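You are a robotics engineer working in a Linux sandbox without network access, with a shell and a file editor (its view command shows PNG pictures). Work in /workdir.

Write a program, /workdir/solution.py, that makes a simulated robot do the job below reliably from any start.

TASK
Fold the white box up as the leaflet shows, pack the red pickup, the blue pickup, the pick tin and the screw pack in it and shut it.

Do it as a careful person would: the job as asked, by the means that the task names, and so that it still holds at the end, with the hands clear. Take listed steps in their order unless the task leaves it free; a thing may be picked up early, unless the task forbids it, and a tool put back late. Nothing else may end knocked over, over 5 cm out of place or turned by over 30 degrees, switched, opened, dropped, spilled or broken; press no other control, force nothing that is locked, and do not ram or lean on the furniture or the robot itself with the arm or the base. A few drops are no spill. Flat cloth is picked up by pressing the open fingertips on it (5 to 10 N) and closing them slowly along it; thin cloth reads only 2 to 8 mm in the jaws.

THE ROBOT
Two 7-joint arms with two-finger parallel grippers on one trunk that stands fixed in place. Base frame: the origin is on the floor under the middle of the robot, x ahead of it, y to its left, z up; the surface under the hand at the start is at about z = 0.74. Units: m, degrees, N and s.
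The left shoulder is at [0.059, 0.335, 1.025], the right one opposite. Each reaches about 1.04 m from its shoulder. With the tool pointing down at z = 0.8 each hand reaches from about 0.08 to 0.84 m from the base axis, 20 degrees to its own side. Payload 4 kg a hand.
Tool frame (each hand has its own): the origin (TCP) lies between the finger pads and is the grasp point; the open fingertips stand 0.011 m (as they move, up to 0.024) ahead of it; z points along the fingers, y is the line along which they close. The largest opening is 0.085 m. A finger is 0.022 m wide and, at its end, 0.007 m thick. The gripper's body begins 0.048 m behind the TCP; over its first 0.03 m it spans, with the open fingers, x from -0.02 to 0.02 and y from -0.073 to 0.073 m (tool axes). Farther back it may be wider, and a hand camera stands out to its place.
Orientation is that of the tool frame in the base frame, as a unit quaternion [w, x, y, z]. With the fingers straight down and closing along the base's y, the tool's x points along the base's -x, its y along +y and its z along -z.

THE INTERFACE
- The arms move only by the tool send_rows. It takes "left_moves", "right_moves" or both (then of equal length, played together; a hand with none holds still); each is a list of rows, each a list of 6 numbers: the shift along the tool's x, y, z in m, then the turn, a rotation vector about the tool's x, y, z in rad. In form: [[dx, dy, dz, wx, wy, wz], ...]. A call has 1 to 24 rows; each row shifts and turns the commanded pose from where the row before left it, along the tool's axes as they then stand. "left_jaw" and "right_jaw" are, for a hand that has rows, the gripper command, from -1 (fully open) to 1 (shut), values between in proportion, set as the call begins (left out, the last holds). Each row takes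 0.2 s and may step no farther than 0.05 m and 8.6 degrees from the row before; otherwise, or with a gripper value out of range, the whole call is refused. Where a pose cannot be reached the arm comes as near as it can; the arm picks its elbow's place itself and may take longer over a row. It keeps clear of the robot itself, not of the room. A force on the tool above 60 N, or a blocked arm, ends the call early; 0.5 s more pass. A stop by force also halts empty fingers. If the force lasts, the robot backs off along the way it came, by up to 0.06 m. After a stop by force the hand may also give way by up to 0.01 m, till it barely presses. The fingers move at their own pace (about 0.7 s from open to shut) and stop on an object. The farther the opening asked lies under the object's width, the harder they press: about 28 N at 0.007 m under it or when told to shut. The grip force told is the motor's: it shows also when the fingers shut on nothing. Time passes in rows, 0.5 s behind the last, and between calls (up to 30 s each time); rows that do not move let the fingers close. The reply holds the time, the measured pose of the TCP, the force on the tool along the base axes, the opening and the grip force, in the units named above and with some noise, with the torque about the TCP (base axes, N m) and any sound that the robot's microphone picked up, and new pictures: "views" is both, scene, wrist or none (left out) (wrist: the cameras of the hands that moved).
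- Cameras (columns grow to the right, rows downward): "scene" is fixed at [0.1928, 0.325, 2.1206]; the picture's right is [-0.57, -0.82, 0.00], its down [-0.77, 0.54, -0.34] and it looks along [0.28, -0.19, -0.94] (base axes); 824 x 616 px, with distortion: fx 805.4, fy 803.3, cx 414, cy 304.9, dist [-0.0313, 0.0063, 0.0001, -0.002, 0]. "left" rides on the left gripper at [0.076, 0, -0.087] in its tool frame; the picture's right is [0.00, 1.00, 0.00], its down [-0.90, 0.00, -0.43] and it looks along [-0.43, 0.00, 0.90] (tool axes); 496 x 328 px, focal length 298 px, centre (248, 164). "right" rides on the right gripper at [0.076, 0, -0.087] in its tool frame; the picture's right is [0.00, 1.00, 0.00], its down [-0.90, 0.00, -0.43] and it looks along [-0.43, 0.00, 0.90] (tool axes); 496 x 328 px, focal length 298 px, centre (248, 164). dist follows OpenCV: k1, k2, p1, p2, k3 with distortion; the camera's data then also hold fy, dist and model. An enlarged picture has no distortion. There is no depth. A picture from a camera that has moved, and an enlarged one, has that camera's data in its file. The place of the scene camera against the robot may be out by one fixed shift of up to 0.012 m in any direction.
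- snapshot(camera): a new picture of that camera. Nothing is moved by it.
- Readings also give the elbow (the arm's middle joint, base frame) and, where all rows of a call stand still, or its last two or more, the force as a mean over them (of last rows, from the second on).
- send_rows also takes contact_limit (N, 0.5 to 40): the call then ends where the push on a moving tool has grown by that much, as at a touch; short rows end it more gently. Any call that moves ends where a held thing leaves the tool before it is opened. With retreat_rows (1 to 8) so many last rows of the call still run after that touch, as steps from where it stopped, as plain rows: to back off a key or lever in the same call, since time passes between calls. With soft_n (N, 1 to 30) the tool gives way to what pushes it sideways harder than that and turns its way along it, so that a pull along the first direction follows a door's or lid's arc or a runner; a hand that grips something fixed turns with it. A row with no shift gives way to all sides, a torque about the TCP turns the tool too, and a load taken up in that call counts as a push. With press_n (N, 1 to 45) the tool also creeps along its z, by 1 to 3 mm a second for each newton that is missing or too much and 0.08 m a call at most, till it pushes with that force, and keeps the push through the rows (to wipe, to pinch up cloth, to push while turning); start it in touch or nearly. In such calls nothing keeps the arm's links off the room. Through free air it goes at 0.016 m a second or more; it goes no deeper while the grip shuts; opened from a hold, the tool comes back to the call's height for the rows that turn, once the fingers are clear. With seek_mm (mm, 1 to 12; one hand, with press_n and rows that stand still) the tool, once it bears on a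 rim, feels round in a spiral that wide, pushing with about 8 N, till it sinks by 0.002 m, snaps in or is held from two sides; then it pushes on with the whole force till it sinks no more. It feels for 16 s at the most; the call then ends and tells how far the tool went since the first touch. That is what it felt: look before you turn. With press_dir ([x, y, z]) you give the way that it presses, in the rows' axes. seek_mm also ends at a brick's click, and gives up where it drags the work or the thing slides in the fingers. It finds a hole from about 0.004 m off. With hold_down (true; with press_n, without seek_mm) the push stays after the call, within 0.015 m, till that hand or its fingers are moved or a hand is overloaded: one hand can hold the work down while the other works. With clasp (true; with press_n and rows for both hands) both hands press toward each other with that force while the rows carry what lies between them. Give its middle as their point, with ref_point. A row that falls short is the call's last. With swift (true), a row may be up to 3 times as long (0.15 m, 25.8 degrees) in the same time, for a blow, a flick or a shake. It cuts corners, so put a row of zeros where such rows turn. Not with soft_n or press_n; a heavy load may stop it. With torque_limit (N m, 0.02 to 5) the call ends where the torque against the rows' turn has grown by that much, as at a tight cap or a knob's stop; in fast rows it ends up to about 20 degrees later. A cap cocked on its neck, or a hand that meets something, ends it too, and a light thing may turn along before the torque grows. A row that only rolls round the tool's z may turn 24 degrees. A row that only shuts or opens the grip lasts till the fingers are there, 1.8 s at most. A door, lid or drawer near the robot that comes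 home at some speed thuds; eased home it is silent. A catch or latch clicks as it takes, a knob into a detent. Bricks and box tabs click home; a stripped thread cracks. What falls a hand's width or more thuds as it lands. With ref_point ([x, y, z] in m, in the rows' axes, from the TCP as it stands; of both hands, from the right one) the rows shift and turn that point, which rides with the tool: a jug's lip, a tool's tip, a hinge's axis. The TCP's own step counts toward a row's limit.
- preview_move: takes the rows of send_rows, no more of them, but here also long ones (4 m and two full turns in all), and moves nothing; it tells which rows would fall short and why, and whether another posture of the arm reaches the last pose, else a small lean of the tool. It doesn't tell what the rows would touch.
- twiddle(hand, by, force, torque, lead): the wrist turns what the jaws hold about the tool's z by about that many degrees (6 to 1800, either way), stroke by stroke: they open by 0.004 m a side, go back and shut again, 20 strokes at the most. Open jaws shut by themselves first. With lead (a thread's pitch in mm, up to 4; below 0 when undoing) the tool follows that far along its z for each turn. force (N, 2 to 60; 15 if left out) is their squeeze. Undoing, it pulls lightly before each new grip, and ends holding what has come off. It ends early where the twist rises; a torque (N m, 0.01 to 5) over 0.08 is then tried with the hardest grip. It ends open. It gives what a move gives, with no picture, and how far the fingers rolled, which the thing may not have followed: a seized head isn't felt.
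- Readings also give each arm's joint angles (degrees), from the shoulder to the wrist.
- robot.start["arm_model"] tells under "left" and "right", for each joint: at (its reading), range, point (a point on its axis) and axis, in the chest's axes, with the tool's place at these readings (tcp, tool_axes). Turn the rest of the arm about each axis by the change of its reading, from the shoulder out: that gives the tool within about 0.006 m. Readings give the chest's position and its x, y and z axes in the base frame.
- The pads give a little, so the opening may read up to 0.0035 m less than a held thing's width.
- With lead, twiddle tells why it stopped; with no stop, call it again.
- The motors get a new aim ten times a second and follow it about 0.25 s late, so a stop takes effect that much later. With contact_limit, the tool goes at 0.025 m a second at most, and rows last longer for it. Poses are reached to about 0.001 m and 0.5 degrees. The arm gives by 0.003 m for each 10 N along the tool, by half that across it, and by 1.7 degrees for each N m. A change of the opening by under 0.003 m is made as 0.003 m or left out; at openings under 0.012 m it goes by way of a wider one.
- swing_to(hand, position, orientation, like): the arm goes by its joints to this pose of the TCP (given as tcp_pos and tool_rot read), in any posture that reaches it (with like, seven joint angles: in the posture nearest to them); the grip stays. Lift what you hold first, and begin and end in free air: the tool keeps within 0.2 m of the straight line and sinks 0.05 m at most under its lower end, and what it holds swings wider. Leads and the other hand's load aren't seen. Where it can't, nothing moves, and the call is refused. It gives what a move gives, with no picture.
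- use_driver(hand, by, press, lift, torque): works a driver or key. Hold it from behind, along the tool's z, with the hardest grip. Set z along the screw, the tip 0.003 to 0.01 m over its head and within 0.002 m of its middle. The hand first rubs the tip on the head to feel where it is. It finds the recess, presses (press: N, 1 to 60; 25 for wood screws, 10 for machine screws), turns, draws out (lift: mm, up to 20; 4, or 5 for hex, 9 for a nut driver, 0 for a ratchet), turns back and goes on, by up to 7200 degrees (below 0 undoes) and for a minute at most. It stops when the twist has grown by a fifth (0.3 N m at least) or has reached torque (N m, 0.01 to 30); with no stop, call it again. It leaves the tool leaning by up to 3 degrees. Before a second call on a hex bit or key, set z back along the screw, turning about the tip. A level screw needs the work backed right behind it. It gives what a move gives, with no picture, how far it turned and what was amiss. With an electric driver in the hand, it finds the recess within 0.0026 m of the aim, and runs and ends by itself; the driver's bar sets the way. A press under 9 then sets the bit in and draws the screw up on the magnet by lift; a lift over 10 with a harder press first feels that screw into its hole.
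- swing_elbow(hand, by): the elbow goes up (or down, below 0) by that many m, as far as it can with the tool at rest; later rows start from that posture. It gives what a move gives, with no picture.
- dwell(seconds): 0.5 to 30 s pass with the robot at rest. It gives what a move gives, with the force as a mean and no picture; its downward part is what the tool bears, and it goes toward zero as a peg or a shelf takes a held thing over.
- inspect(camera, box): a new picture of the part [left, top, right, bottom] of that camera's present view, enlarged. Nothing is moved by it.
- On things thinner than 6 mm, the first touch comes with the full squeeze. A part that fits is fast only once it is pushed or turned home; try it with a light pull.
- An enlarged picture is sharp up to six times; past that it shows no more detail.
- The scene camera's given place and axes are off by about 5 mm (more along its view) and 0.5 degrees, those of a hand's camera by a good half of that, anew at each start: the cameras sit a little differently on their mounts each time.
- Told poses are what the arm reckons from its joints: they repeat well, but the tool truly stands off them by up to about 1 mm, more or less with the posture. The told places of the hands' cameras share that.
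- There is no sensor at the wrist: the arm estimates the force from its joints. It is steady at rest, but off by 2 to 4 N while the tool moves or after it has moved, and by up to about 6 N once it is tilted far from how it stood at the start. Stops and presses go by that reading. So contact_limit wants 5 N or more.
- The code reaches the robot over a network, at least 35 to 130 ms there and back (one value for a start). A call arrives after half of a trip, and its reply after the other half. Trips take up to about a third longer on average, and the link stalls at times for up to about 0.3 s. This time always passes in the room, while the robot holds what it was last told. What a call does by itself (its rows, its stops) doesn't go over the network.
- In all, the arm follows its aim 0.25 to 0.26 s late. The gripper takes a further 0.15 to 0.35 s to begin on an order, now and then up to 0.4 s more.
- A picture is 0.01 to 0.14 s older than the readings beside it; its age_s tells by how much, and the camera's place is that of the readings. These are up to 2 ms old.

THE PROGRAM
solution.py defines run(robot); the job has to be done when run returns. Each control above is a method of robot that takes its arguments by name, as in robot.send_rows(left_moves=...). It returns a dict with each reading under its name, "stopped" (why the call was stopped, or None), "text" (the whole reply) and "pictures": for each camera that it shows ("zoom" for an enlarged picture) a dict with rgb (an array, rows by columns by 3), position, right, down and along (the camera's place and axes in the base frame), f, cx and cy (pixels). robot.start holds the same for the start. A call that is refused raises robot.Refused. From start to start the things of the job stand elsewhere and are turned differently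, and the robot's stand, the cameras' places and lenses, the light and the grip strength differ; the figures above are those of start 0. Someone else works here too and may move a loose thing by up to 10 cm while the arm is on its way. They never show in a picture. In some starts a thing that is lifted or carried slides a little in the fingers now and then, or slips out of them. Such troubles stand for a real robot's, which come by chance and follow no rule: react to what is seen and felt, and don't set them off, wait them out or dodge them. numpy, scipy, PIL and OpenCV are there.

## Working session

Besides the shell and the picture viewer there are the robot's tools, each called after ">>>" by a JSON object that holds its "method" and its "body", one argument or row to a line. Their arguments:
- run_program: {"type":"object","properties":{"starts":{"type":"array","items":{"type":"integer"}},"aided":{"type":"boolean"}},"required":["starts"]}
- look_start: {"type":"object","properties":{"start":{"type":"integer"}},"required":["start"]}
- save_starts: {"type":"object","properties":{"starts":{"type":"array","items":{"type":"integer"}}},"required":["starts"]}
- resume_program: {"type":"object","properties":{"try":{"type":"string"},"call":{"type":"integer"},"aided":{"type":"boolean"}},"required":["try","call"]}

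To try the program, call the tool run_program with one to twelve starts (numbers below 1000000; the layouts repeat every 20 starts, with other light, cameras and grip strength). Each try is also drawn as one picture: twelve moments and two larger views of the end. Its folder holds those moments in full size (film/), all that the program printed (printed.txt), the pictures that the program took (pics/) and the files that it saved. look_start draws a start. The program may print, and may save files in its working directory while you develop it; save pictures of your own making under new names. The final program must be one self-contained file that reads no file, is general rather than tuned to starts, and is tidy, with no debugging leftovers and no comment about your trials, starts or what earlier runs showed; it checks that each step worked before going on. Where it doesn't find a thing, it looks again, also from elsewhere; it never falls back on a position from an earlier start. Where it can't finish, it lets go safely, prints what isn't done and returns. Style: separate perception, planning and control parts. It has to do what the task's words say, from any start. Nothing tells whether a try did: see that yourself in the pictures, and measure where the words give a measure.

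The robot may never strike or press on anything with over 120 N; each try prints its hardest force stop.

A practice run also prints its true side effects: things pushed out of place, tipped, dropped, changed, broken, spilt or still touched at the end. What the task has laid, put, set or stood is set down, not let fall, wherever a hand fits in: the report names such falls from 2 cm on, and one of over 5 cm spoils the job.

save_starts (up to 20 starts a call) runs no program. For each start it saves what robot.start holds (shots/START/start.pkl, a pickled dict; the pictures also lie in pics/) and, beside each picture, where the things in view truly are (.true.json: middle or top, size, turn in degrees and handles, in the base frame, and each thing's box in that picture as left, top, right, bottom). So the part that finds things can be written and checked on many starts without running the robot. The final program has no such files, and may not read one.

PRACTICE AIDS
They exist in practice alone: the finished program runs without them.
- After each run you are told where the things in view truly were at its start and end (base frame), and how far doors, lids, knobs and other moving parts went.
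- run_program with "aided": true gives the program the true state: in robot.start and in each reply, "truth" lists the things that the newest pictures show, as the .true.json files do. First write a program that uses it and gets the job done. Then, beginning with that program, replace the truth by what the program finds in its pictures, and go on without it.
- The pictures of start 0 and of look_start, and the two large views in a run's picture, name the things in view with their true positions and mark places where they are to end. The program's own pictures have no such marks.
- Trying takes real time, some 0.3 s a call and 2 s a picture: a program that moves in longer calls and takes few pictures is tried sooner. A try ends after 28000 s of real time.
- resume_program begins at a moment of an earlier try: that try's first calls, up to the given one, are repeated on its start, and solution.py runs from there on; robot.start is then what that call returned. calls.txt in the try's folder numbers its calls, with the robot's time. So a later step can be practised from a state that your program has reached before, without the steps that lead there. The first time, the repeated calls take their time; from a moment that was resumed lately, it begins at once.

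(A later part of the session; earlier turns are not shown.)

>>> {"method": "run_program", "body": {
  "starts": [44,45,46,47,48,49,50,51],
  "aided": true
}}

```text
start 44: the program ran to its end; ended at 812 s after 298 calls; force stops 0; side effects: none; picture: runs/081_start44/film.png
truly, at the start (base frame, m): white box middle [0.397, 0.057, 0.741], turned -8.0 degrees; red pickup middle [0.342, -0.267, 0.75], turned -172.0 degrees; white box inside top [0.398, 0.059, 0.743], turned -8.0 degrees; blue pickup middle [0.539, -0.16, 0.75], turned 22.0 degrees; pick tin middle [0.442, -0.179, 0.749], turned 175.0 degrees; screw pack middle [0.543, -0.259, 0.749], turned -70.0 degrees; box leaflet middle [0.711, 0.131, 0.873], turned -90.0 degrees; white box right back ear middle [0.521, 0.14, 0.741], turned to 0.0 degrees (shut 90.0, open 0.0); white box right lid wing middle [0.526, 0.239, 0.741], turned to 0.0 degrees (shut 90.0, open 0.0); white box right side middle [0.507, 0.041, 0.741], turned to 0.0 degrees (shut 90.0, open 0.0); white box back wall middle [0.412, 0.157, 0.741], turned to -0.0 degrees (shut 90.0, open 0.0); jack socket middle [0.595, -0.39, 0.755], turned -96.0 degrees; control pot middle [0.529, -0.39, 0.756], turned -85.0 degrees; white box lid middle [0.426, 0.251, 0.741], turned to 0.0 degrees (shut 90.0, open 0.0); bare control plate middle [0.57, -0.55, 0.758], turned -90.0 degrees; control pot middle [0.459, -0.388, 0.756], turned -102.0 degrees
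truly, at the end (base frame, m): white box middle [0.453, 0.063, 0.741], turned 11.0 degrees; red pickup middle [0.342, -0.267, 0.75], turned -172.0 degrees; white box inside top [0.452, 0.065, 0.743], turned 11.0 degrees; blue pickup middle [0.539, -0.16, 0.75], turned 22.0 degrees; pick tin middle [0.442, -0.179, 0.749], turned 175.0 degrees; screw pack middle [0.543, -0.259, 0.749], turned -70.0 degrees; white box inner wall middle [0.483, -0.089, 0.742], turned to -0.0 degrees (shut 90.0, open 0.0); white box wall top middle [0.477, -0.062, 0.742], turned to 0.1 degrees (shut 90.0, open 0.0); white box front wall middle [0.472, -0.036, 0.742], turned to 0.1 degrees (shut 90.0, open 0.0); white box left front ear middle [0.364, -0.058, 0.742], turned to 0.0 degrees (shut 90.0, open 0.0); white box back wall middle [0.433, 0.162, 0.741], turned to -0.0 degrees (shut 90.0, open 0.0); white box left side middle [0.344, 0.042, 0.742], turned to 1.3 degrees (shut 90.0, open 0.0); white box left back ear middle [0.325, 0.14, 0.742], turned to 0.1 degrees (shut 90.0, open 0.0); cream dome knob middle [0.41, -0.325, 0.749], turned 90.0 degrees; cream dome knob middle [0.48, -0.325, 0.749], turned 90.0 degrees; white box right front ear middle [0.581, -0.016, 0.742], turned to 0.0 degrees (shut 90.0, open 0.0)
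truly, parts that move: white box right back ear turns from 90 (shut) to 0 (open) degrees: 0 at the start, 0 to 0.1 on the way, 0.1 at the end; white box right lid wing turns from 90 (shut) to 0 (open) degrees: 0 at the start, 0 to 0 on the way, 0 at the end; white box right side turns from 90 (shut) to 0 (open) degrees: 0 at the start, 0 to 0 on the way, 0 at the end; white box back wall turns from 90 (shut) to 0 (open) degrees: -0 at the start, -0 to 0.1 on the way, -0 at the end; white box lid turns from 90 (shut) to 0 (open) degrees: 0 at the start, -0.1 to 0 on the way, 0 at the end; white box left lid wing turns from 90 (shut) to 0 (open) degrees: 0 at the start, 0 to 0 on the way, 0 at the end; white box inner wall turns from 90 (shut) to 0 (open) degrees: 0 at the start, 0 to 0 on the way, -0 at the end; white box lid flap turns from 90 (shut) to 0 (open) degrees: 0 at the start, 0 to 0 on the way, 0 at the end
Trouble while trying to fold the sides up: the near side does not stay up.
Trouble while trying to fold the sides up: the near side does not stay up.
Trouble while trying to fold the sides up: the near side does not stay up.
FAIL 2 Trouble('the robot could not fold the sides up')

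start 45: the program ran to its end; ended at 901 s after 439 calls; force stops 0; side effects: none; picture: runs/081_start45/film.png
truly, at the start (base frame, m): white box middle [0.53, 0.274, 0.741], turned 0.0 degrees; red pickup middle [0.53, 0.039, 0.75], turned -81.0 degrees; white box inside top [0.53, 0.276, 0.743], turned 0.0 degrees; blue pickup middle [0.701, -0.074, 0.75], turned -3.0 degrees; pick tin middle [0.559, -0.083, 0.749], turned 23.0 degrees; screw pack middle [0.675, 0.052, 0.749], turned -117.0 degrees; white box back wall middle [0.53, 0.375, 0.741], turned to -0.0 degrees (shut 90.0, open 0.0); white box left back ear middle [0.419, 0.375, 0.741], turned to 0.0 degrees (shut 90.0, open 0.0); white box lid middle [0.53, 0.471, 0.741], turned to 0.0 degrees (shut 90.0, open 0.0); white box left lid wing middle [0.43, 0.474, 0.741], turned to 0.0 degrees (shut 90.0, open 0.0); white box left side middle [0.419, 0.274, 0.741], turned to -0.0 degrees (shut 90.0, open 0.0); white box right back ear middle [0.64, 0.374, 0.741], turned to 0.0 degrees (shut 90.0, open 0.0); cream dome knob middle [0.56, -0.175, 0.749], turned 90.0 degrees; white box right lid wing middle [0.63, 0.473, 0.741], turned to 0.0 degrees (shut 90.0, open 0.0); white box right side middle [0.64, 0.274, 0.741], turned to 0.0 degrees (shut 90.0, open 0.0); white box lid flap middle [0.53, 0.562, 0.741], turned to 0.0 degrees (shut 90.0, open 0.0)
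truly, at the end (base frame, m): white box middle [0.505, 0.132, 0.741], turned 2.0 degrees; red pickup middle [0.478, 0.163, 0.753], turned 3.0 degrees; white box inside top [0.505, 0.134, 0.743], turned 2.0 degrees; blue pickup middle [0.475, 0.109, 0.753], turned -178.0 degrees; pick tin middle [0.554, 0.17, 0.752], turned 144.0 degrees; screw pack middle [0.558, 0.105, 0.752], turned -88.0 degrees; white box wall top middle [0.508, 0.059, 0.79], turned to 78.8 degrees (shut 90.0, open 0.0); white box front wall middle [0.508, 0.056, 0.766], turned to 89.5 degrees (shut 90.0, open 0.0); white box lid flap middle [0.508, 0.067, 0.772], turned to 87.6 degrees (shut 90.0, open 0.0); white box inner wall middle [0.508, 0.063, 0.767], turned to 100.2 degrees (shut 90.0, open 0.0); white box lid middle [0.504, 0.14, 0.79], turned to 91.9 degrees (shut 90.0, open 0.0); white box right lid wing middle [0.587, 0.14, 0.772], turned to 87.6 degrees (shut 90.0, open 0.0); white box left lid wing middle [0.422, 0.133, 0.772], turned to 87.7 degrees (shut 90.0, open 0.0); white box right side middle [0.592, 0.136, 0.766], turned to 89.1 degrees (shut 90.0, open 0.0); white box left side middle [0.418, 0.129, 0.766], turned to 89.6 degrees (shut 90.0, open 0.0); cream dome knob middle [0.63, -0.175, 0.749], turned 90.0 degrees
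truly, parts that move: white box back wall turns from 90 (shut) to 0 (open) degrees: -0 at the start, -1.4 to 90.5 on the way, 87.3 at the end; white box left back ear turns from 90 (shut) to 0 (open) degrees: 0 at the start, -5.2 to 146.1 on the way, 89.4 at the end; white box lid turns from 90 (shut) to 0 (open) degrees: 0 at the start, -0.6 to 91.9 on the way, 91.9 at the end; white box left lid wing turns from 90 (shut) to 0 (open) degrees: 0 at the start, -0.2 to 103.1 on the way, 87.7 at the end; white box left side turns from 90 (shut) to 0 (open) degrees: -0 at the start, -0 to 137 on the way, 89.6 at the end; white box right back ear turns from 90 (shut) to 0 (open) degrees: 0 at the start, -4.5 to 144.6 on the way, 89.4 at the end; white box right lid wing turns from 90 (shut) to 0 (open) degrees: 0 at the start, -0.3 to 102.9 on the way, 87.6 at the end; white box right side turns from 90 (shut) to 0 (open) degrees: 0 at the start, 0 to 136.7 on the way, 89.1 at the end
DONE

start 46: the program crashed; ended at 1 s after 2 calls; force stops 0; side effects: none; picture: runs/081_start46/film.png
truly, at the start (base frame, m): white box middle [0.358, 0.239, 0.741], turned -27.0 degrees; red pickup middle [0.265, -0.052, 0.75], turned -155.0 degrees; white box inside top [0.359, 0.241, 0.743], turned -27.0 degrees; blue pickup middle [0.529, 0.086, 0.75], turned 66.0 degrees; pick tin middle [0.461, -0.154, 0.749], turned 137.0 degrees; screw pack middle [0.371, -0.046, 0.749], turned -180.0 degrees; cream dome knob middle [0.5, -0.225, 0.749], turned 90.0 degrees; cream dome knob middle [0.43, -0.225, 0.749], turned 90.0 degrees; jack socket middle [0.545, -0.29, 0.755], turned -96.0 degrees; white box right lid wing middle [0.539, 0.37, 0.741],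 turned to 0.0 degrees (shut 90.0, open 0.0); control pot middle [0.479, -0.29, 0.756], turned -85.0 degrees; white box lid middle [0.449, 0.413, 0.741], turned to 0.0 degrees (shut 90.0, open 0.0); white box lid flap middle [0.491, 0.494, 0.741], turned to 0.0 degrees (shut 90.0, open 0.0); control pot middle [0.409, -0.288, 0.756], turned -102.0 degrees; cream dome knob middle [0.36, -0.225, 0.749], turned 90.0 degrees; white box right back ear middle [0.502, 0.277, 0.741], turned to 0.0 degrees (shut 90.0, open 0.0)
truly, at the end (base frame, m): white box middle [0.358, 0.239, 0.741], turned -27.0 degrees; red pickup middle [0.265, -0.052, 0.75], turned -155.0 degrees; white box inside top [0.359, 0.241, 0.743], turned -27.0 degrees; blue pickup middle [0.529, 0.086, 0.75], turned 66.0 degrees; pick tin middle [0.461, -0.154, 0.749], turned 137.0 degrees; screw pack middle [0.371, -0.046, 0.749], turned -180.0 degrees; cream dome knob middle [0.5, -0.225, 0.749], turned 90.0 degrees; cream dome knob middle [0.43, -0.225, 0.749], turned 90.0 degrees; white box right lid wing middle [0.539, 0.37, 0.741], turned to 0.0 degrees (shut 90.0, open 0.0); jack socket middle [0.545, -0.29, 0.755], turned -96.0 degrees; control pot middle [0.479, -0.29, 0.756], turned -85.0 degrees; white box lid middle [0.449, 0.413, 0.741], turned to 0.0 degrees (shut 90.0, open 0.0); white box lid flap middle [0.491, 0.494, 0.741], turned to 0.0 degrees (shut 90.0, open 0.0); control pot middle [0.409, -0.288, 0.756], turned -102.0 degrees; cream dome knob middle [0.36, -0.225, 0.749], turned 90.0 degrees; white box right back ear middle [0.502, 0.277, 0.741], turned to 0.0 degrees (shut 90.0, open 0.0)
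truly, parts that move: white box right lid wing turns from 90 (shut) to 0 (open) degrees: 0 at the start, 0 to 0 on the way, 0 at the end; white box lid turns from 90 (shut) to 0 (open) degrees: 0 at the start, 0 to 0 on the way, 0 at the end; white box lid flap turns from 90 (shut) to 0 (open) degrees: 0 at the start, 0 to 0 on the way, 0 at the end; white box right back ear turns from 90 (shut) to 0 (open) degrees: 0 at the start, 0 to 0 on the way, 0 at the end
FAIL 0 KeyError('back')
Traceback (most recent call last):
  File "solution.py", line 2268, in run
    CALLS[spy.n]=(spy.step,pickle.dumps((job.carton.__dict__,plain(job.items),job.arms.frame,job.arms.aims))); pickle.dump(CALLS,open('calls.pkl','wb'))
                                         ^^^^^^^^^^^^^^^^^^^
AttributeError: 'NoneType' object has no attribute '__dict__'. Did you mean: '__dir__'?

start 47: the program ran to its end; ended at 783 s after 374 calls; force stops 0; side effects: none; picture: runs/081_start47/film.png
truly, at the start (base frame, m): white box middle [0.539, 0.189, 0.741], turned 7.0 degrees; red pickup middle [0.572, -0.117, 0.75], turned 95.0 degrees; white box inside top [0.539, 0.191, 0.743], turned 7.0 degrees; blue pickup middle [0.49, -0.074, 0.75], turned 50.0 degrees; pick tin middle [0.669, -0.053, 0.749], turned 131.0 degrees; screw pack middle [0.779, -0.075, 0.749], turned -13.0 degrees; cream dome knob middle [0.51, -0.225, 0.749], turned 90.0 degrees; cream dome knob middle [0.58, -0.225, 0.749], turned 90.0 degrees; control pot middle [0.489, -0.291, 0.756], turned -82.0 degrees; control pot middle [0.559, -0.288, 0.756], turned -102.0 degrees; cream dome knob middle [0.65, -0.225, 0.749], turned 90.0 degrees; control pot middle [0.629, -0.29, 0.756], turned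 -85.0 degrees; white box back wall middle [0.528, 0.289, 0.741], turned to -0.0 degrees (shut 90.0, open 0.0); white box left side middle [0.43, 0.177, 0.741], turned to 0.0 degrees (shut 90.0, open 0.0); white box left back ear middle [0.418, 0.276, 0.741], turned to 0.0 degrees (shut 90.0, open 0.0); white box front wall middle [0.551, 0.089, 0.741], turned to -0.0 degrees (shut 90.0, open 0.0)
truly, at the end (base frame, m): white box middle [0.472, 0.117, 0.741], turned 0.0 degrees; red pickup middle [0.441, 0.146, 0.753], turned -180.0 degrees; white box inside top [0.472, 0.118, 0.743], turned 0.0 degrees; blue pickup middle [0.443, 0.089, 0.753], turned -180.0 degrees; pick tin middle [0.516, 0.15, 0.752], turned -169.0 degrees; screw pack middle [0.696, -0.102, 0.749], turned -12.0 degrees; cream dome knob middle [0.65, -0.225, 0.749], turned 90.0 degrees; white box lid flap middle [0.471, 0.337, 0.883], turned to 59.3 degrees (shut 90.0, open 0.0); cream dome knob middle [0.58, -0.225, 0.749], turned 90.0 degrees; jack socket middle [0.695, -0.29, 0.755], turned -96.0 degrees; white box left lid wing middle [0.379, 0.277, 0.832], turned to 58.1 degrees (shut 90.0, open 0.0); control pot middle [0.629, -0.29, 0.756], turned -85.0 degrees; white box lid middle [0.471, 0.285, 0.818], turned to 0.2 degrees (shut 90.0, open 0.0); cream dome knob middle [0.51, -0.225, 0.749], turned 90.0 degrees; white box right lid wing middle [0.563, 0.279, 0.831], turned to 56.0 degrees (shut 90.0, open 0.0); control pot middle [0.559, -0.288, 0.756], turned -102.0 degrees
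truly, parts that move: white box back wall turns from 90 (shut) to 0 (open) degrees: -0 at the start, -1.4 to 88 on the way, 39.5 at the end; white box left side turns from 90 (shut) to 0 (open) degrees: 0 at the start, 0 to 135.7 on the way, 90.1 at the end; white box left back ear turns from 90 (shut) to 0 (open) degrees: 0 at the start, -2.7 to 148.1 on the way, 86.1 at the end; white box front wall turns from 90 (shut) to 0 (open) degrees: -0 at the start, -0 to 90.5 on the way, 89.5 at the end; white box left lid wing turns from 90 (shut) to 0 (open) degrees: 0 at the start, 0 to 104.1 on the way, 58.1 at the end; white box left front ear turns from 90 (shut) to 0 (open) degrees: -0 at the start, -2.7 to 132.2 on the way, 89.6 at the end; white box lid turns from 90 (shut) to 0 (open) degrees: 0 at the start, -0.8 to 11.1 on the way, 0.2 at the end; white box lid flap turns from 90 (shut) to 0 (open) degrees: 0 at the start, -1.2 to 106.9 on the way, 59.3 at the end
Trouble while trying to pack the things: the right hand cannot follow its path.
Trouble while trying to pack the things: the right hand cannot follow its path.
Trouble while trying to pack the things: the right hand cannot follow its path.
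FAIL 7 Trouble('the robot could not pack the things')

start 48: the program ran to its end; ended at 912 s after 434 calls; force stops 0; side effects: none; picture: runs/081_start48/film.png
truly, at the start (base frame, m): white box middle [0.58, 0.283, 0.741], turned 2.0 degrees; red pickup middle [0.467, -0.093, 0.75], turned -2.0 degrees; white box inside top [0.58, 0.285, 0.743], turned 2.0 degrees; blue pickup middle [0.488, 0.035, 0.75], turned 166.0 degrees; pick tin middle [0.588, -0.132, 0.749], turned 105.0 degrees; screw pack middle [0.765, -0.072, 0.749], turned 144.0 degrees; cream dome knob middle [0.51, -0.225, 0.749], turned 90.0 degrees; cream dome knob middle [0.58, -0.225, 0.749], turned 90.0 degrees; control pot middle [0.489, -0.291, 0.756], turned -82.0 degrees; control pot middle [0.559, -0.288, 0.756], turned -102.0 degrees; cream dome knob middle [0.65, -0.225, 0.749], turned 90.0 degrees; control pot middle [0.629, -0.29, 0.756], turned -85.0 degrees; jack socket middle [0.695, -0.29, 0.755], turned -96.0 degrees; white box left side middle [0.469, 0.279, 0.741], turned to 0.0 degrees (shut 90.0, open 0.0); white box left back ear middle [0.465, 0.379, 0.741], turned to 0.0 degrees (shut 90.0, open 0.0); white box back wall middle [0.576, 0.384, 0.741], turned to -0.0 degrees (shut 90.0, open 0.0)
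truly, at the end (base frame, m): white box middle [0.475, 0.139, 0.741], turned 0.0 degrees; red pickup middle [0.447, 0.169, 0.753], turned -180.0 degrees; white box inside top [0.475, 0.14, 0.743], turned 0.0 degrees; blue pickup middle [0.443, 0.114, 0.753], turned 180.0 degrees; pick tin middle [0.523, 0.174, 0.752], turned 165.0 degrees; screw pack middle [0.526, 0.113, 0.752], turned 90.0 degrees; white box wall top middle [0.475, 0.065, 0.79], turned to 81.0 degrees (shut 90.0, open 0.0); white box front wall middle [0.475, 0.062, 0.766], turned to 89.5 degrees (shut 90.0, open 0.0); white box inner wall middle [0.475, 0.069, 0.767], turned to 98.0 degrees (shut 90.0, open 0.0); white box lid flap middle [0.475, 0.073, 0.77], turned to 87.1 degrees (shut 90.0, open 0.0); white box lid middle [0.475, 0.146, 0.79], turned to 92.5 degrees (shut 90.0, open 0.0); white box right lid wing middle [0.558, 0.142, 0.771], turned to 87.6 degrees (shut 90.0, open 0.0); white box right side middle [0.562, 0.138, 0.766], turned to 89.2 degrees (shut 90.0, open 0.0); white box left lid wing middle [0.392, 0.143, 0.771], turned to 87.8 degrees (shut 90.0, open 0.0); white box left side middle [0.388, 0.139, 0.766], turned to 90.0 degrees (shut 90.0, open 0.0); cream dome knob middle [0.51, -0.225, 0.749], turned 90.0 degrees
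truly, parts that move: white box left side turns from 90 (shut) to 0 (open) degrees: 0 at the start, 0 to 135.7 on the way, 90 at the end; white box left back ear turns from 90 (shut) to 0 (open) degrees: 0 at the start, -2.6 to 147.3 on the way, 89.4 at the end; white box back wall turns from 90 (shut) to 0 (open) degrees: -0 at the start, -1.4 to 90.5 on the way, 87.3 at the end; white box left front ear turns from 90 (shut) to 0 (open) degrees: -0 at the start, -2.7 to 133.6 on the way, 89.6 at the end; white box front wall turns from 90 (shut) to 0 (open) degrees: -0 at the start, -0 to 90.5 on the way, 89.5 at the end; white box wall top turns from 90 (shut) to 0 (open) degrees: -0 at the start, -0 to 96.8 on the way, 81 at the end; white box inner wall turns from 90 (shut) to 0 (open) degrees: 0 at the start, 0 to 109.2 on the way, 98 at the end; white box left lid wing turns from 90 (shut) to 0 (open) degrees: 0 at the start, 0 to 103.6 on the way, 87.8 at the end
DONE

start 49: the program ran to its end; ended at 844 s after 390 calls; force stops 0; side effects: none; picture: runs/081_start49/film.png
truly, at the start (base frame, m): white box middle [0.486, 0.24, 0.741], turned -8.0 degrees; red pickup middle [0.382, -0.205, 0.75], turned 162.0 degrees; white box inside top [0.486, 0.242, 0.743], turned -8.0 degrees; blue pickup middle [0.513, -0.035, 0.75], turned -171.0 degrees; pick tin middle [0.482, -0.123, 0.749], turned 72.0 degrees; screw pack middle [0.58, -0.162, 0.749], turned 37.0 degrees; white box front wall middle [0.472, 0.14, 0.741], turned to -0.0 degrees (shut 90.0, open 0.0); white box right side middle [0.596, 0.225, 0.741], turned to 0.0 degrees (shut 90.0, open 0.0); white box wall top middle [0.469, 0.113, 0.741], turned to -0.0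 degrees (shut 90.0, open 0.0); white box back wall middle [0.5, 0.34, 0.741], turned to -0.0 degrees (shut 90.0, open 0.0); white box left side middle [0.376, 0.255, 0.741], turned to 0.0 degrees (shut 90.0, open 0.0); white box right front ear middle [0.582, 0.124, 0.741], turned to -0.0 degrees (shut 90.0, open 0.0); cream dome knob middle [0.46, -0.225, 0.749], turned 90.0 degrees; white box inner wall middle [0.465, 0.086, 0.741], turned to 0.0 degrees (shut 90.0, open 0.0); box leaflet middle [0.734, 0.13, 0.873], turned -99.0 degrees; white box left front ear middle [0.363, 0.154, 0.741], turned to -0.0 degrees (shut 90.0, open 0.0)
truly, at the end (base frame, m): white box middle [0.464, 0.147, 0.741], turned 0.0 degrees; red pickup middle [0.432, 0.176, 0.753], turned -180.0 degrees; white box inside top [0.464, 0.148, 0.743], turned 0.0 degrees; blue pickup middle [0.433, 0.12, 0.753], turned 0.0 degrees; pick tin middle [0.51, 0.18, 0.752], turned 132.0 degrees; screw pack middle [0.515, 0.116, 0.752], turned 90.0 degrees; white box wall top middle [0.464, 0.073, 0.79], turned to 79.9 degrees (shut 90.0, open 0.0); white box front wall middle [0.464, 0.07, 0.766], turned to 89.5 degrees (shut 90.0, open 0.0); white box inner wall middle [0.464, 0.077, 0.767], turned to 99.1 degrees (shut 90.0, open 0.0); white box lid flap middle [0.464, 0.081, 0.77], turned to 87.1 degrees (shut 90.0, open 0.0); white box lid middle [0.464, 0.154, 0.79], turned to 92.5 degrees (shut 90.0, open 0.0); white box right lid wing middle [0.547, 0.15, 0.771], turned to 87.6 degrees (shut 90.0, open 0.0); white box left lid wing middle [0.382, 0.151, 0.771], turned to 87.8 degrees (shut 90.0, open 0.0); white box right side middle [0.551, 0.146, 0.766], turned to 89.2 degrees (shut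 90.0, open 0.0); white box left side middle [0.378, 0.147, 0.766], turned to 89.9 degrees (shut 90.0, open 0.0); cream dome knob middle [0.46, -0.225, 0.749], turned 90.0 degrees
truly, parts that move: white box front wall turns from 90 (shut) to 0 (open) degrees: -0 at the start, -0 to 90.5 on the way, 89.5 at the end; white box right side turns from 90 (shut) to 0 (open) degrees: 0 at the start, 0 to 138 on the way, 89.2 at the end; white box wall top turns from 90 (shut) to 0 (open) degrees: -0 at the start, -0 to 97.4 on the way, 79.9 at the end; white box back wall turns from 90 (shut) to 0 (open) degrees: -0 at the start, -1.4 to 90.5 on the way, 87.4 at the end; white box left side turns from 90 (shut) to 0 (open) degrees: 0 at the start, 0 to 136.1 on the way, 89.9 at the end; white box right front ear turns from 90 (shut) to 0 (open) degrees: -0 at the start, -7.1 to 133.9 on the way, 89.6 at the end; white box inner wall turns from 90 (shut) to 0 (open) degrees: 0 at the start, 0 to 108.1 on the way, 99.1 at the end; white box left front ear turns from 90 (shut) to 0 (open) degrees: -0 at the start, -3.4 to 130.7 on the way, 89.6 at the end
DONE

start 50: the program ran to its end; ended at 801 s after 380 calls; force stops 0; side effects: none; picture: runs/081_start50/film.png
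truly, at the start (base frame, m): white box middle [0.445, 0.199, 0.741], turned 16.0 degrees; red pickup middle [0.409, -0.089, 0.75], turned 177.0 degrees; white box inside top [0.445, 0.201, 0.743], turned 16.0 degrees; blue pickup middle [0.434, -0.202, 0.75], turned -147.0 degrees; pick tin middle [0.542, -0.13, 0.749], turned -173.0 degrees; screw pack middle [0.564, -0.033, 0.749], turned -79.0 degrees; cream dome knob middle [0.53, -0.275, 0.749], turned 90.0 degrees; cream dome knob middle [0.46, -0.275, 0.749], turned 90.0 degrees; cream dome knob middle [0.6, -0.275, 0.749], turned 90.0 degrees; white box right side middle [0.552, 0.229, 0.741], turned to 0.0 degrees (shut 90.0, open 0.0); control pot middle [0.509, -0.339, 0.756], turned -102.0 degrees; control pot middle [0.439, -0.341, 0.756], turned -82.0 degrees; control pot middle [0.579, -0.341, 0.756], turned -85.0 degrees; box leaflet middle [0.733, 0.177, 0.873], turned -82.0 degrees; white box right back ear middle [0.524, 0.326, 0.741], turned to 0.0 degrees (shut 90.0, open 0.0); white box back wall middle [0.418, 0.296, 0.741], turned to -0.0 degrees (shut 90.0, open 0.0)
truly, at the end (base frame, m): white box middle [0.459, 0.127, 0.741], turned -1.0 degrees; red pickup middle [0.426, 0.157, 0.753], turned 179.0 degrees; white box inside top [0.459, 0.129, 0.743], turned -1.0 degrees; blue pickup middle [0.428, 0.101, 0.753], turned -1.0 degrees; pick tin middle [0.505, 0.159, 0.752], turned -114.0 degrees; screw pack middle [0.508, 0.1, 0.752], turned -91.0 degrees; white box wall top middle [0.458, 0.054, 0.79], turned to 80.0 degrees (shut 90.0, open 0.0); white box front wall middle [0.458, 0.051, 0.766], turned to 89.5 degrees (shut 90.0, open 0.0); white box inner wall middle [0.458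, 0.058, 0.767], turned to 99.0 degrees (shut 90.0, open 0.0); white box lid flap middle [0.458, 0.062, 0.768], turned to 86.5 degrees (shut 90.0, open 0.0); white box lid middle [0.46, 0.135, 0.789], turned to 93.1 degrees (shut 90.0, open 0.0); white box right lid wing middle [0.542, 0.13, 0.77], turned to 87.7 degrees (shut 90.0, open 0.0); white box left lid wing middle [0.377, 0.133, 0.77], turned to 87.8 degrees (shut 90.0, open 0.0); white box left side middle [0.373, 0.129, 0.766], turned to 90.0 degrees (shut 90.0, open 0.0); white box right side middle [0.546, 0.126, 0.766], turned to 89.3 degrees (shut 90.0, open 0.0); cream dome knob middle [0.46, -0.275, 0.749], turned 90.0 degrees
truly, parts that move: white box right side turns from 90 (shut) to 0 (open) degrees: 0 at the start, 0 to 137.5 on the way, 89.3 at the end; white box right back ear turns from 90 (shut) to 0 (open) degrees: 0 at the start, -6.3 to 145.6 on the way, 89.6 at the end; white box back wall turns from 90 (shut) to 0 (open) degrees: -0 at the start, -1.4 to 90.5 on the way, 87.4 at the end; white box inner wall turns from 90 (shut) to 0 (open) degrees: 0 at the start, 0 to 111.2 on the way, 99 at the end; white box left side turns from 90 (shut) to 0 (open) degrees: 0 at the start, 0 to 137 on the way, 90 at the end; white box left back ear turns from 90 (shut) to 0 (open) degrees: 0 at the start, -5.1 to 148 on the way, 89.4 at the end; white box front wall turns from 90 (shut) to 0 (open) degrees: -0 at the start, -0 to 90.5 on the way, 89.5 at the end; white box lid turns from 90 (shut) to 0 (open) degrees: -0 at the start, -0.6 to 93.1 on the way, 93.1 at the end
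DONE

start 51: the program ran to its end; ended at 960 s after 449 calls; force stops 0; side effects: none; picture: runs/081_start51/film.png
truly, at the start (base frame, m): white box middle [0.57, 0.101, 0.741], turned -23.0 degrees; red pickup middle [0.458, -0.26, 0.75], turned 90.0 degrees; white box inside top [0.57, 0.103, 0.743], turned -23.0 degrees; blue pickup middle [0.654, -0.153, 0.75], turned -153.0 degrees; pick tin middle [0.852, -0.205, 0.749], turned 76.0 degrees; screw pack middle [0.655, -0.247, 0.749], turned -163.0 degrees; white box left side middle [0.468, 0.144, 0.741], turned to 0.0 degrees (shut 90.0, open 0.0); white box left front ear middle [0.428, 0.049, 0.741], turned to -0.0 degrees (shut 90.0, open 0.0); cream dome knob middle [0.56, -0.325, 0.749], turned 90.0 degrees; control pot middle [0.539, -0.391, 0.756], turned -82.0 degrees; white box front wall middle [0.531, 0.008, 0.741], turned to -0.0 degrees (shut 90.0, open 0.0); white box wall top middle [0.52, -0.017, 0.741], turned to -0.0 degrees (shut 90.0, open 0.0); white box left back ear middle [0.507, 0.236, 0.741], turned to 0.0 degrees (shut 90.0, open 0.0); cream dome knob middle [0.63, -0.325, 0.749], turned 90.0 degrees; white box inner wall middle [0.51, -0.042, 0.741], turned to 0.0 degrees (shut 90.0, open 0.0); control pot middle [0.609, -0.388, 0.756], turned -102.0 degrees
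truly, at the end (base frame, m): white box middle [0.507, 0.104, 0.741], turned 1.0 degrees; red pickup middle [0.477, 0.134, 0.753], turned -179.0 degrees; white box inside top [0.507, 0.105, 0.743], turned 1.0 degrees; blue pickup middle [0.475, 0.078, 0.753], turned 1.0 degrees; pick tin middle [0.552, 0.139, 0.752], turned 137.0 degrees; screw pack middle [0.555, 0.076, 0.752], turned -89.0 degrees; white box wall top middle [0.507, 0.03, 0.79], turned to 79.6 degrees (shut 90.0, open 0.0); white box front wall middle [0.507, 0.027, 0.766], turned to 89.5 degrees (shut 90.0, open 0.0); white box lid flap middle [0.507, 0.038, 0.771], turned to 87.3 degrees (shut 90.0, open 0.0); white box inner wall middle [0.507, 0.034, 0.767], turned to 99.4 degrees (shut 90.0, open 0.0); white box lid middle [0.506, 0.111, 0.79], turned to 92.2 degrees (shut 90.0, open 0.0); white box right lid wing middle [0.589, 0.109, 0.772], turned to 87.6 degrees (shut 90.0, open 0.0); white box left lid wing middle [0.424, 0.107, 0.772], turned to 87.8 degrees (shut 90.0, open 0.0); white box right side middle [0.593, 0.105, 0.766], turned to 89.1 degrees (shut 90.0, open 0.0); white box left side middle [0.42, 0.103, 0.766], turned to 89.9 degrees (shut 90.0, open 0.0); white box back wall middle [0.506, 0.181, 0.766], turned to 87.3 degrees (shut 90.0, open 0.0)
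truly, parts that move: white box left side turns from 90 (shut) to 0 (open) degrees: 0 at the start, 0 to 134.1 on the way, 89.9 at the end; white box left front ear turns from 90 (shut) to 0 (open) degrees: -0 at the start, -0.1 to 136.7 on the way, 89.6 at the end; white box front wall turns from 90 (shut) to 0 (open) degrees: -0 at the start, -0 to 90.6 on the way, 89.5 at the end; white box wall top turns from 90 (shut) to 0 (open) degrees: -0 at the start, -0 to 87.6 on the way, 79.6 at the end; white box left back ear turns from 90 (shut) to 0 (open) degrees: 0 at the start, 0 to 146.1 on the way, 89.4 at the end; white box inner wall turns from 90 (shut) to 0 (open) degrees: 0 at the start, 0 to 113.2 on the way, 99.4 at the end; white box left lid wing turns from 90 (shut) to 0 (open) degrees: 0 at the start, 0 to 104.4 on the way, 87.8 at the end; white box back wall turns from 90 (shut) to 0 (open) degrees: -0 at the start, -1.4 to 90.5 on the way, 87.3 at the end
DONE
```

```bash
cd /workdir && wc -l src/*.py
```

```text
   146 src/aid.py
   286 src/p0_models.py
   524 src/p1_perception.py
   517 src/p2_planning.py
   194 src/p3_control.py
   599 src/p4_job.py
  2266 total
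```

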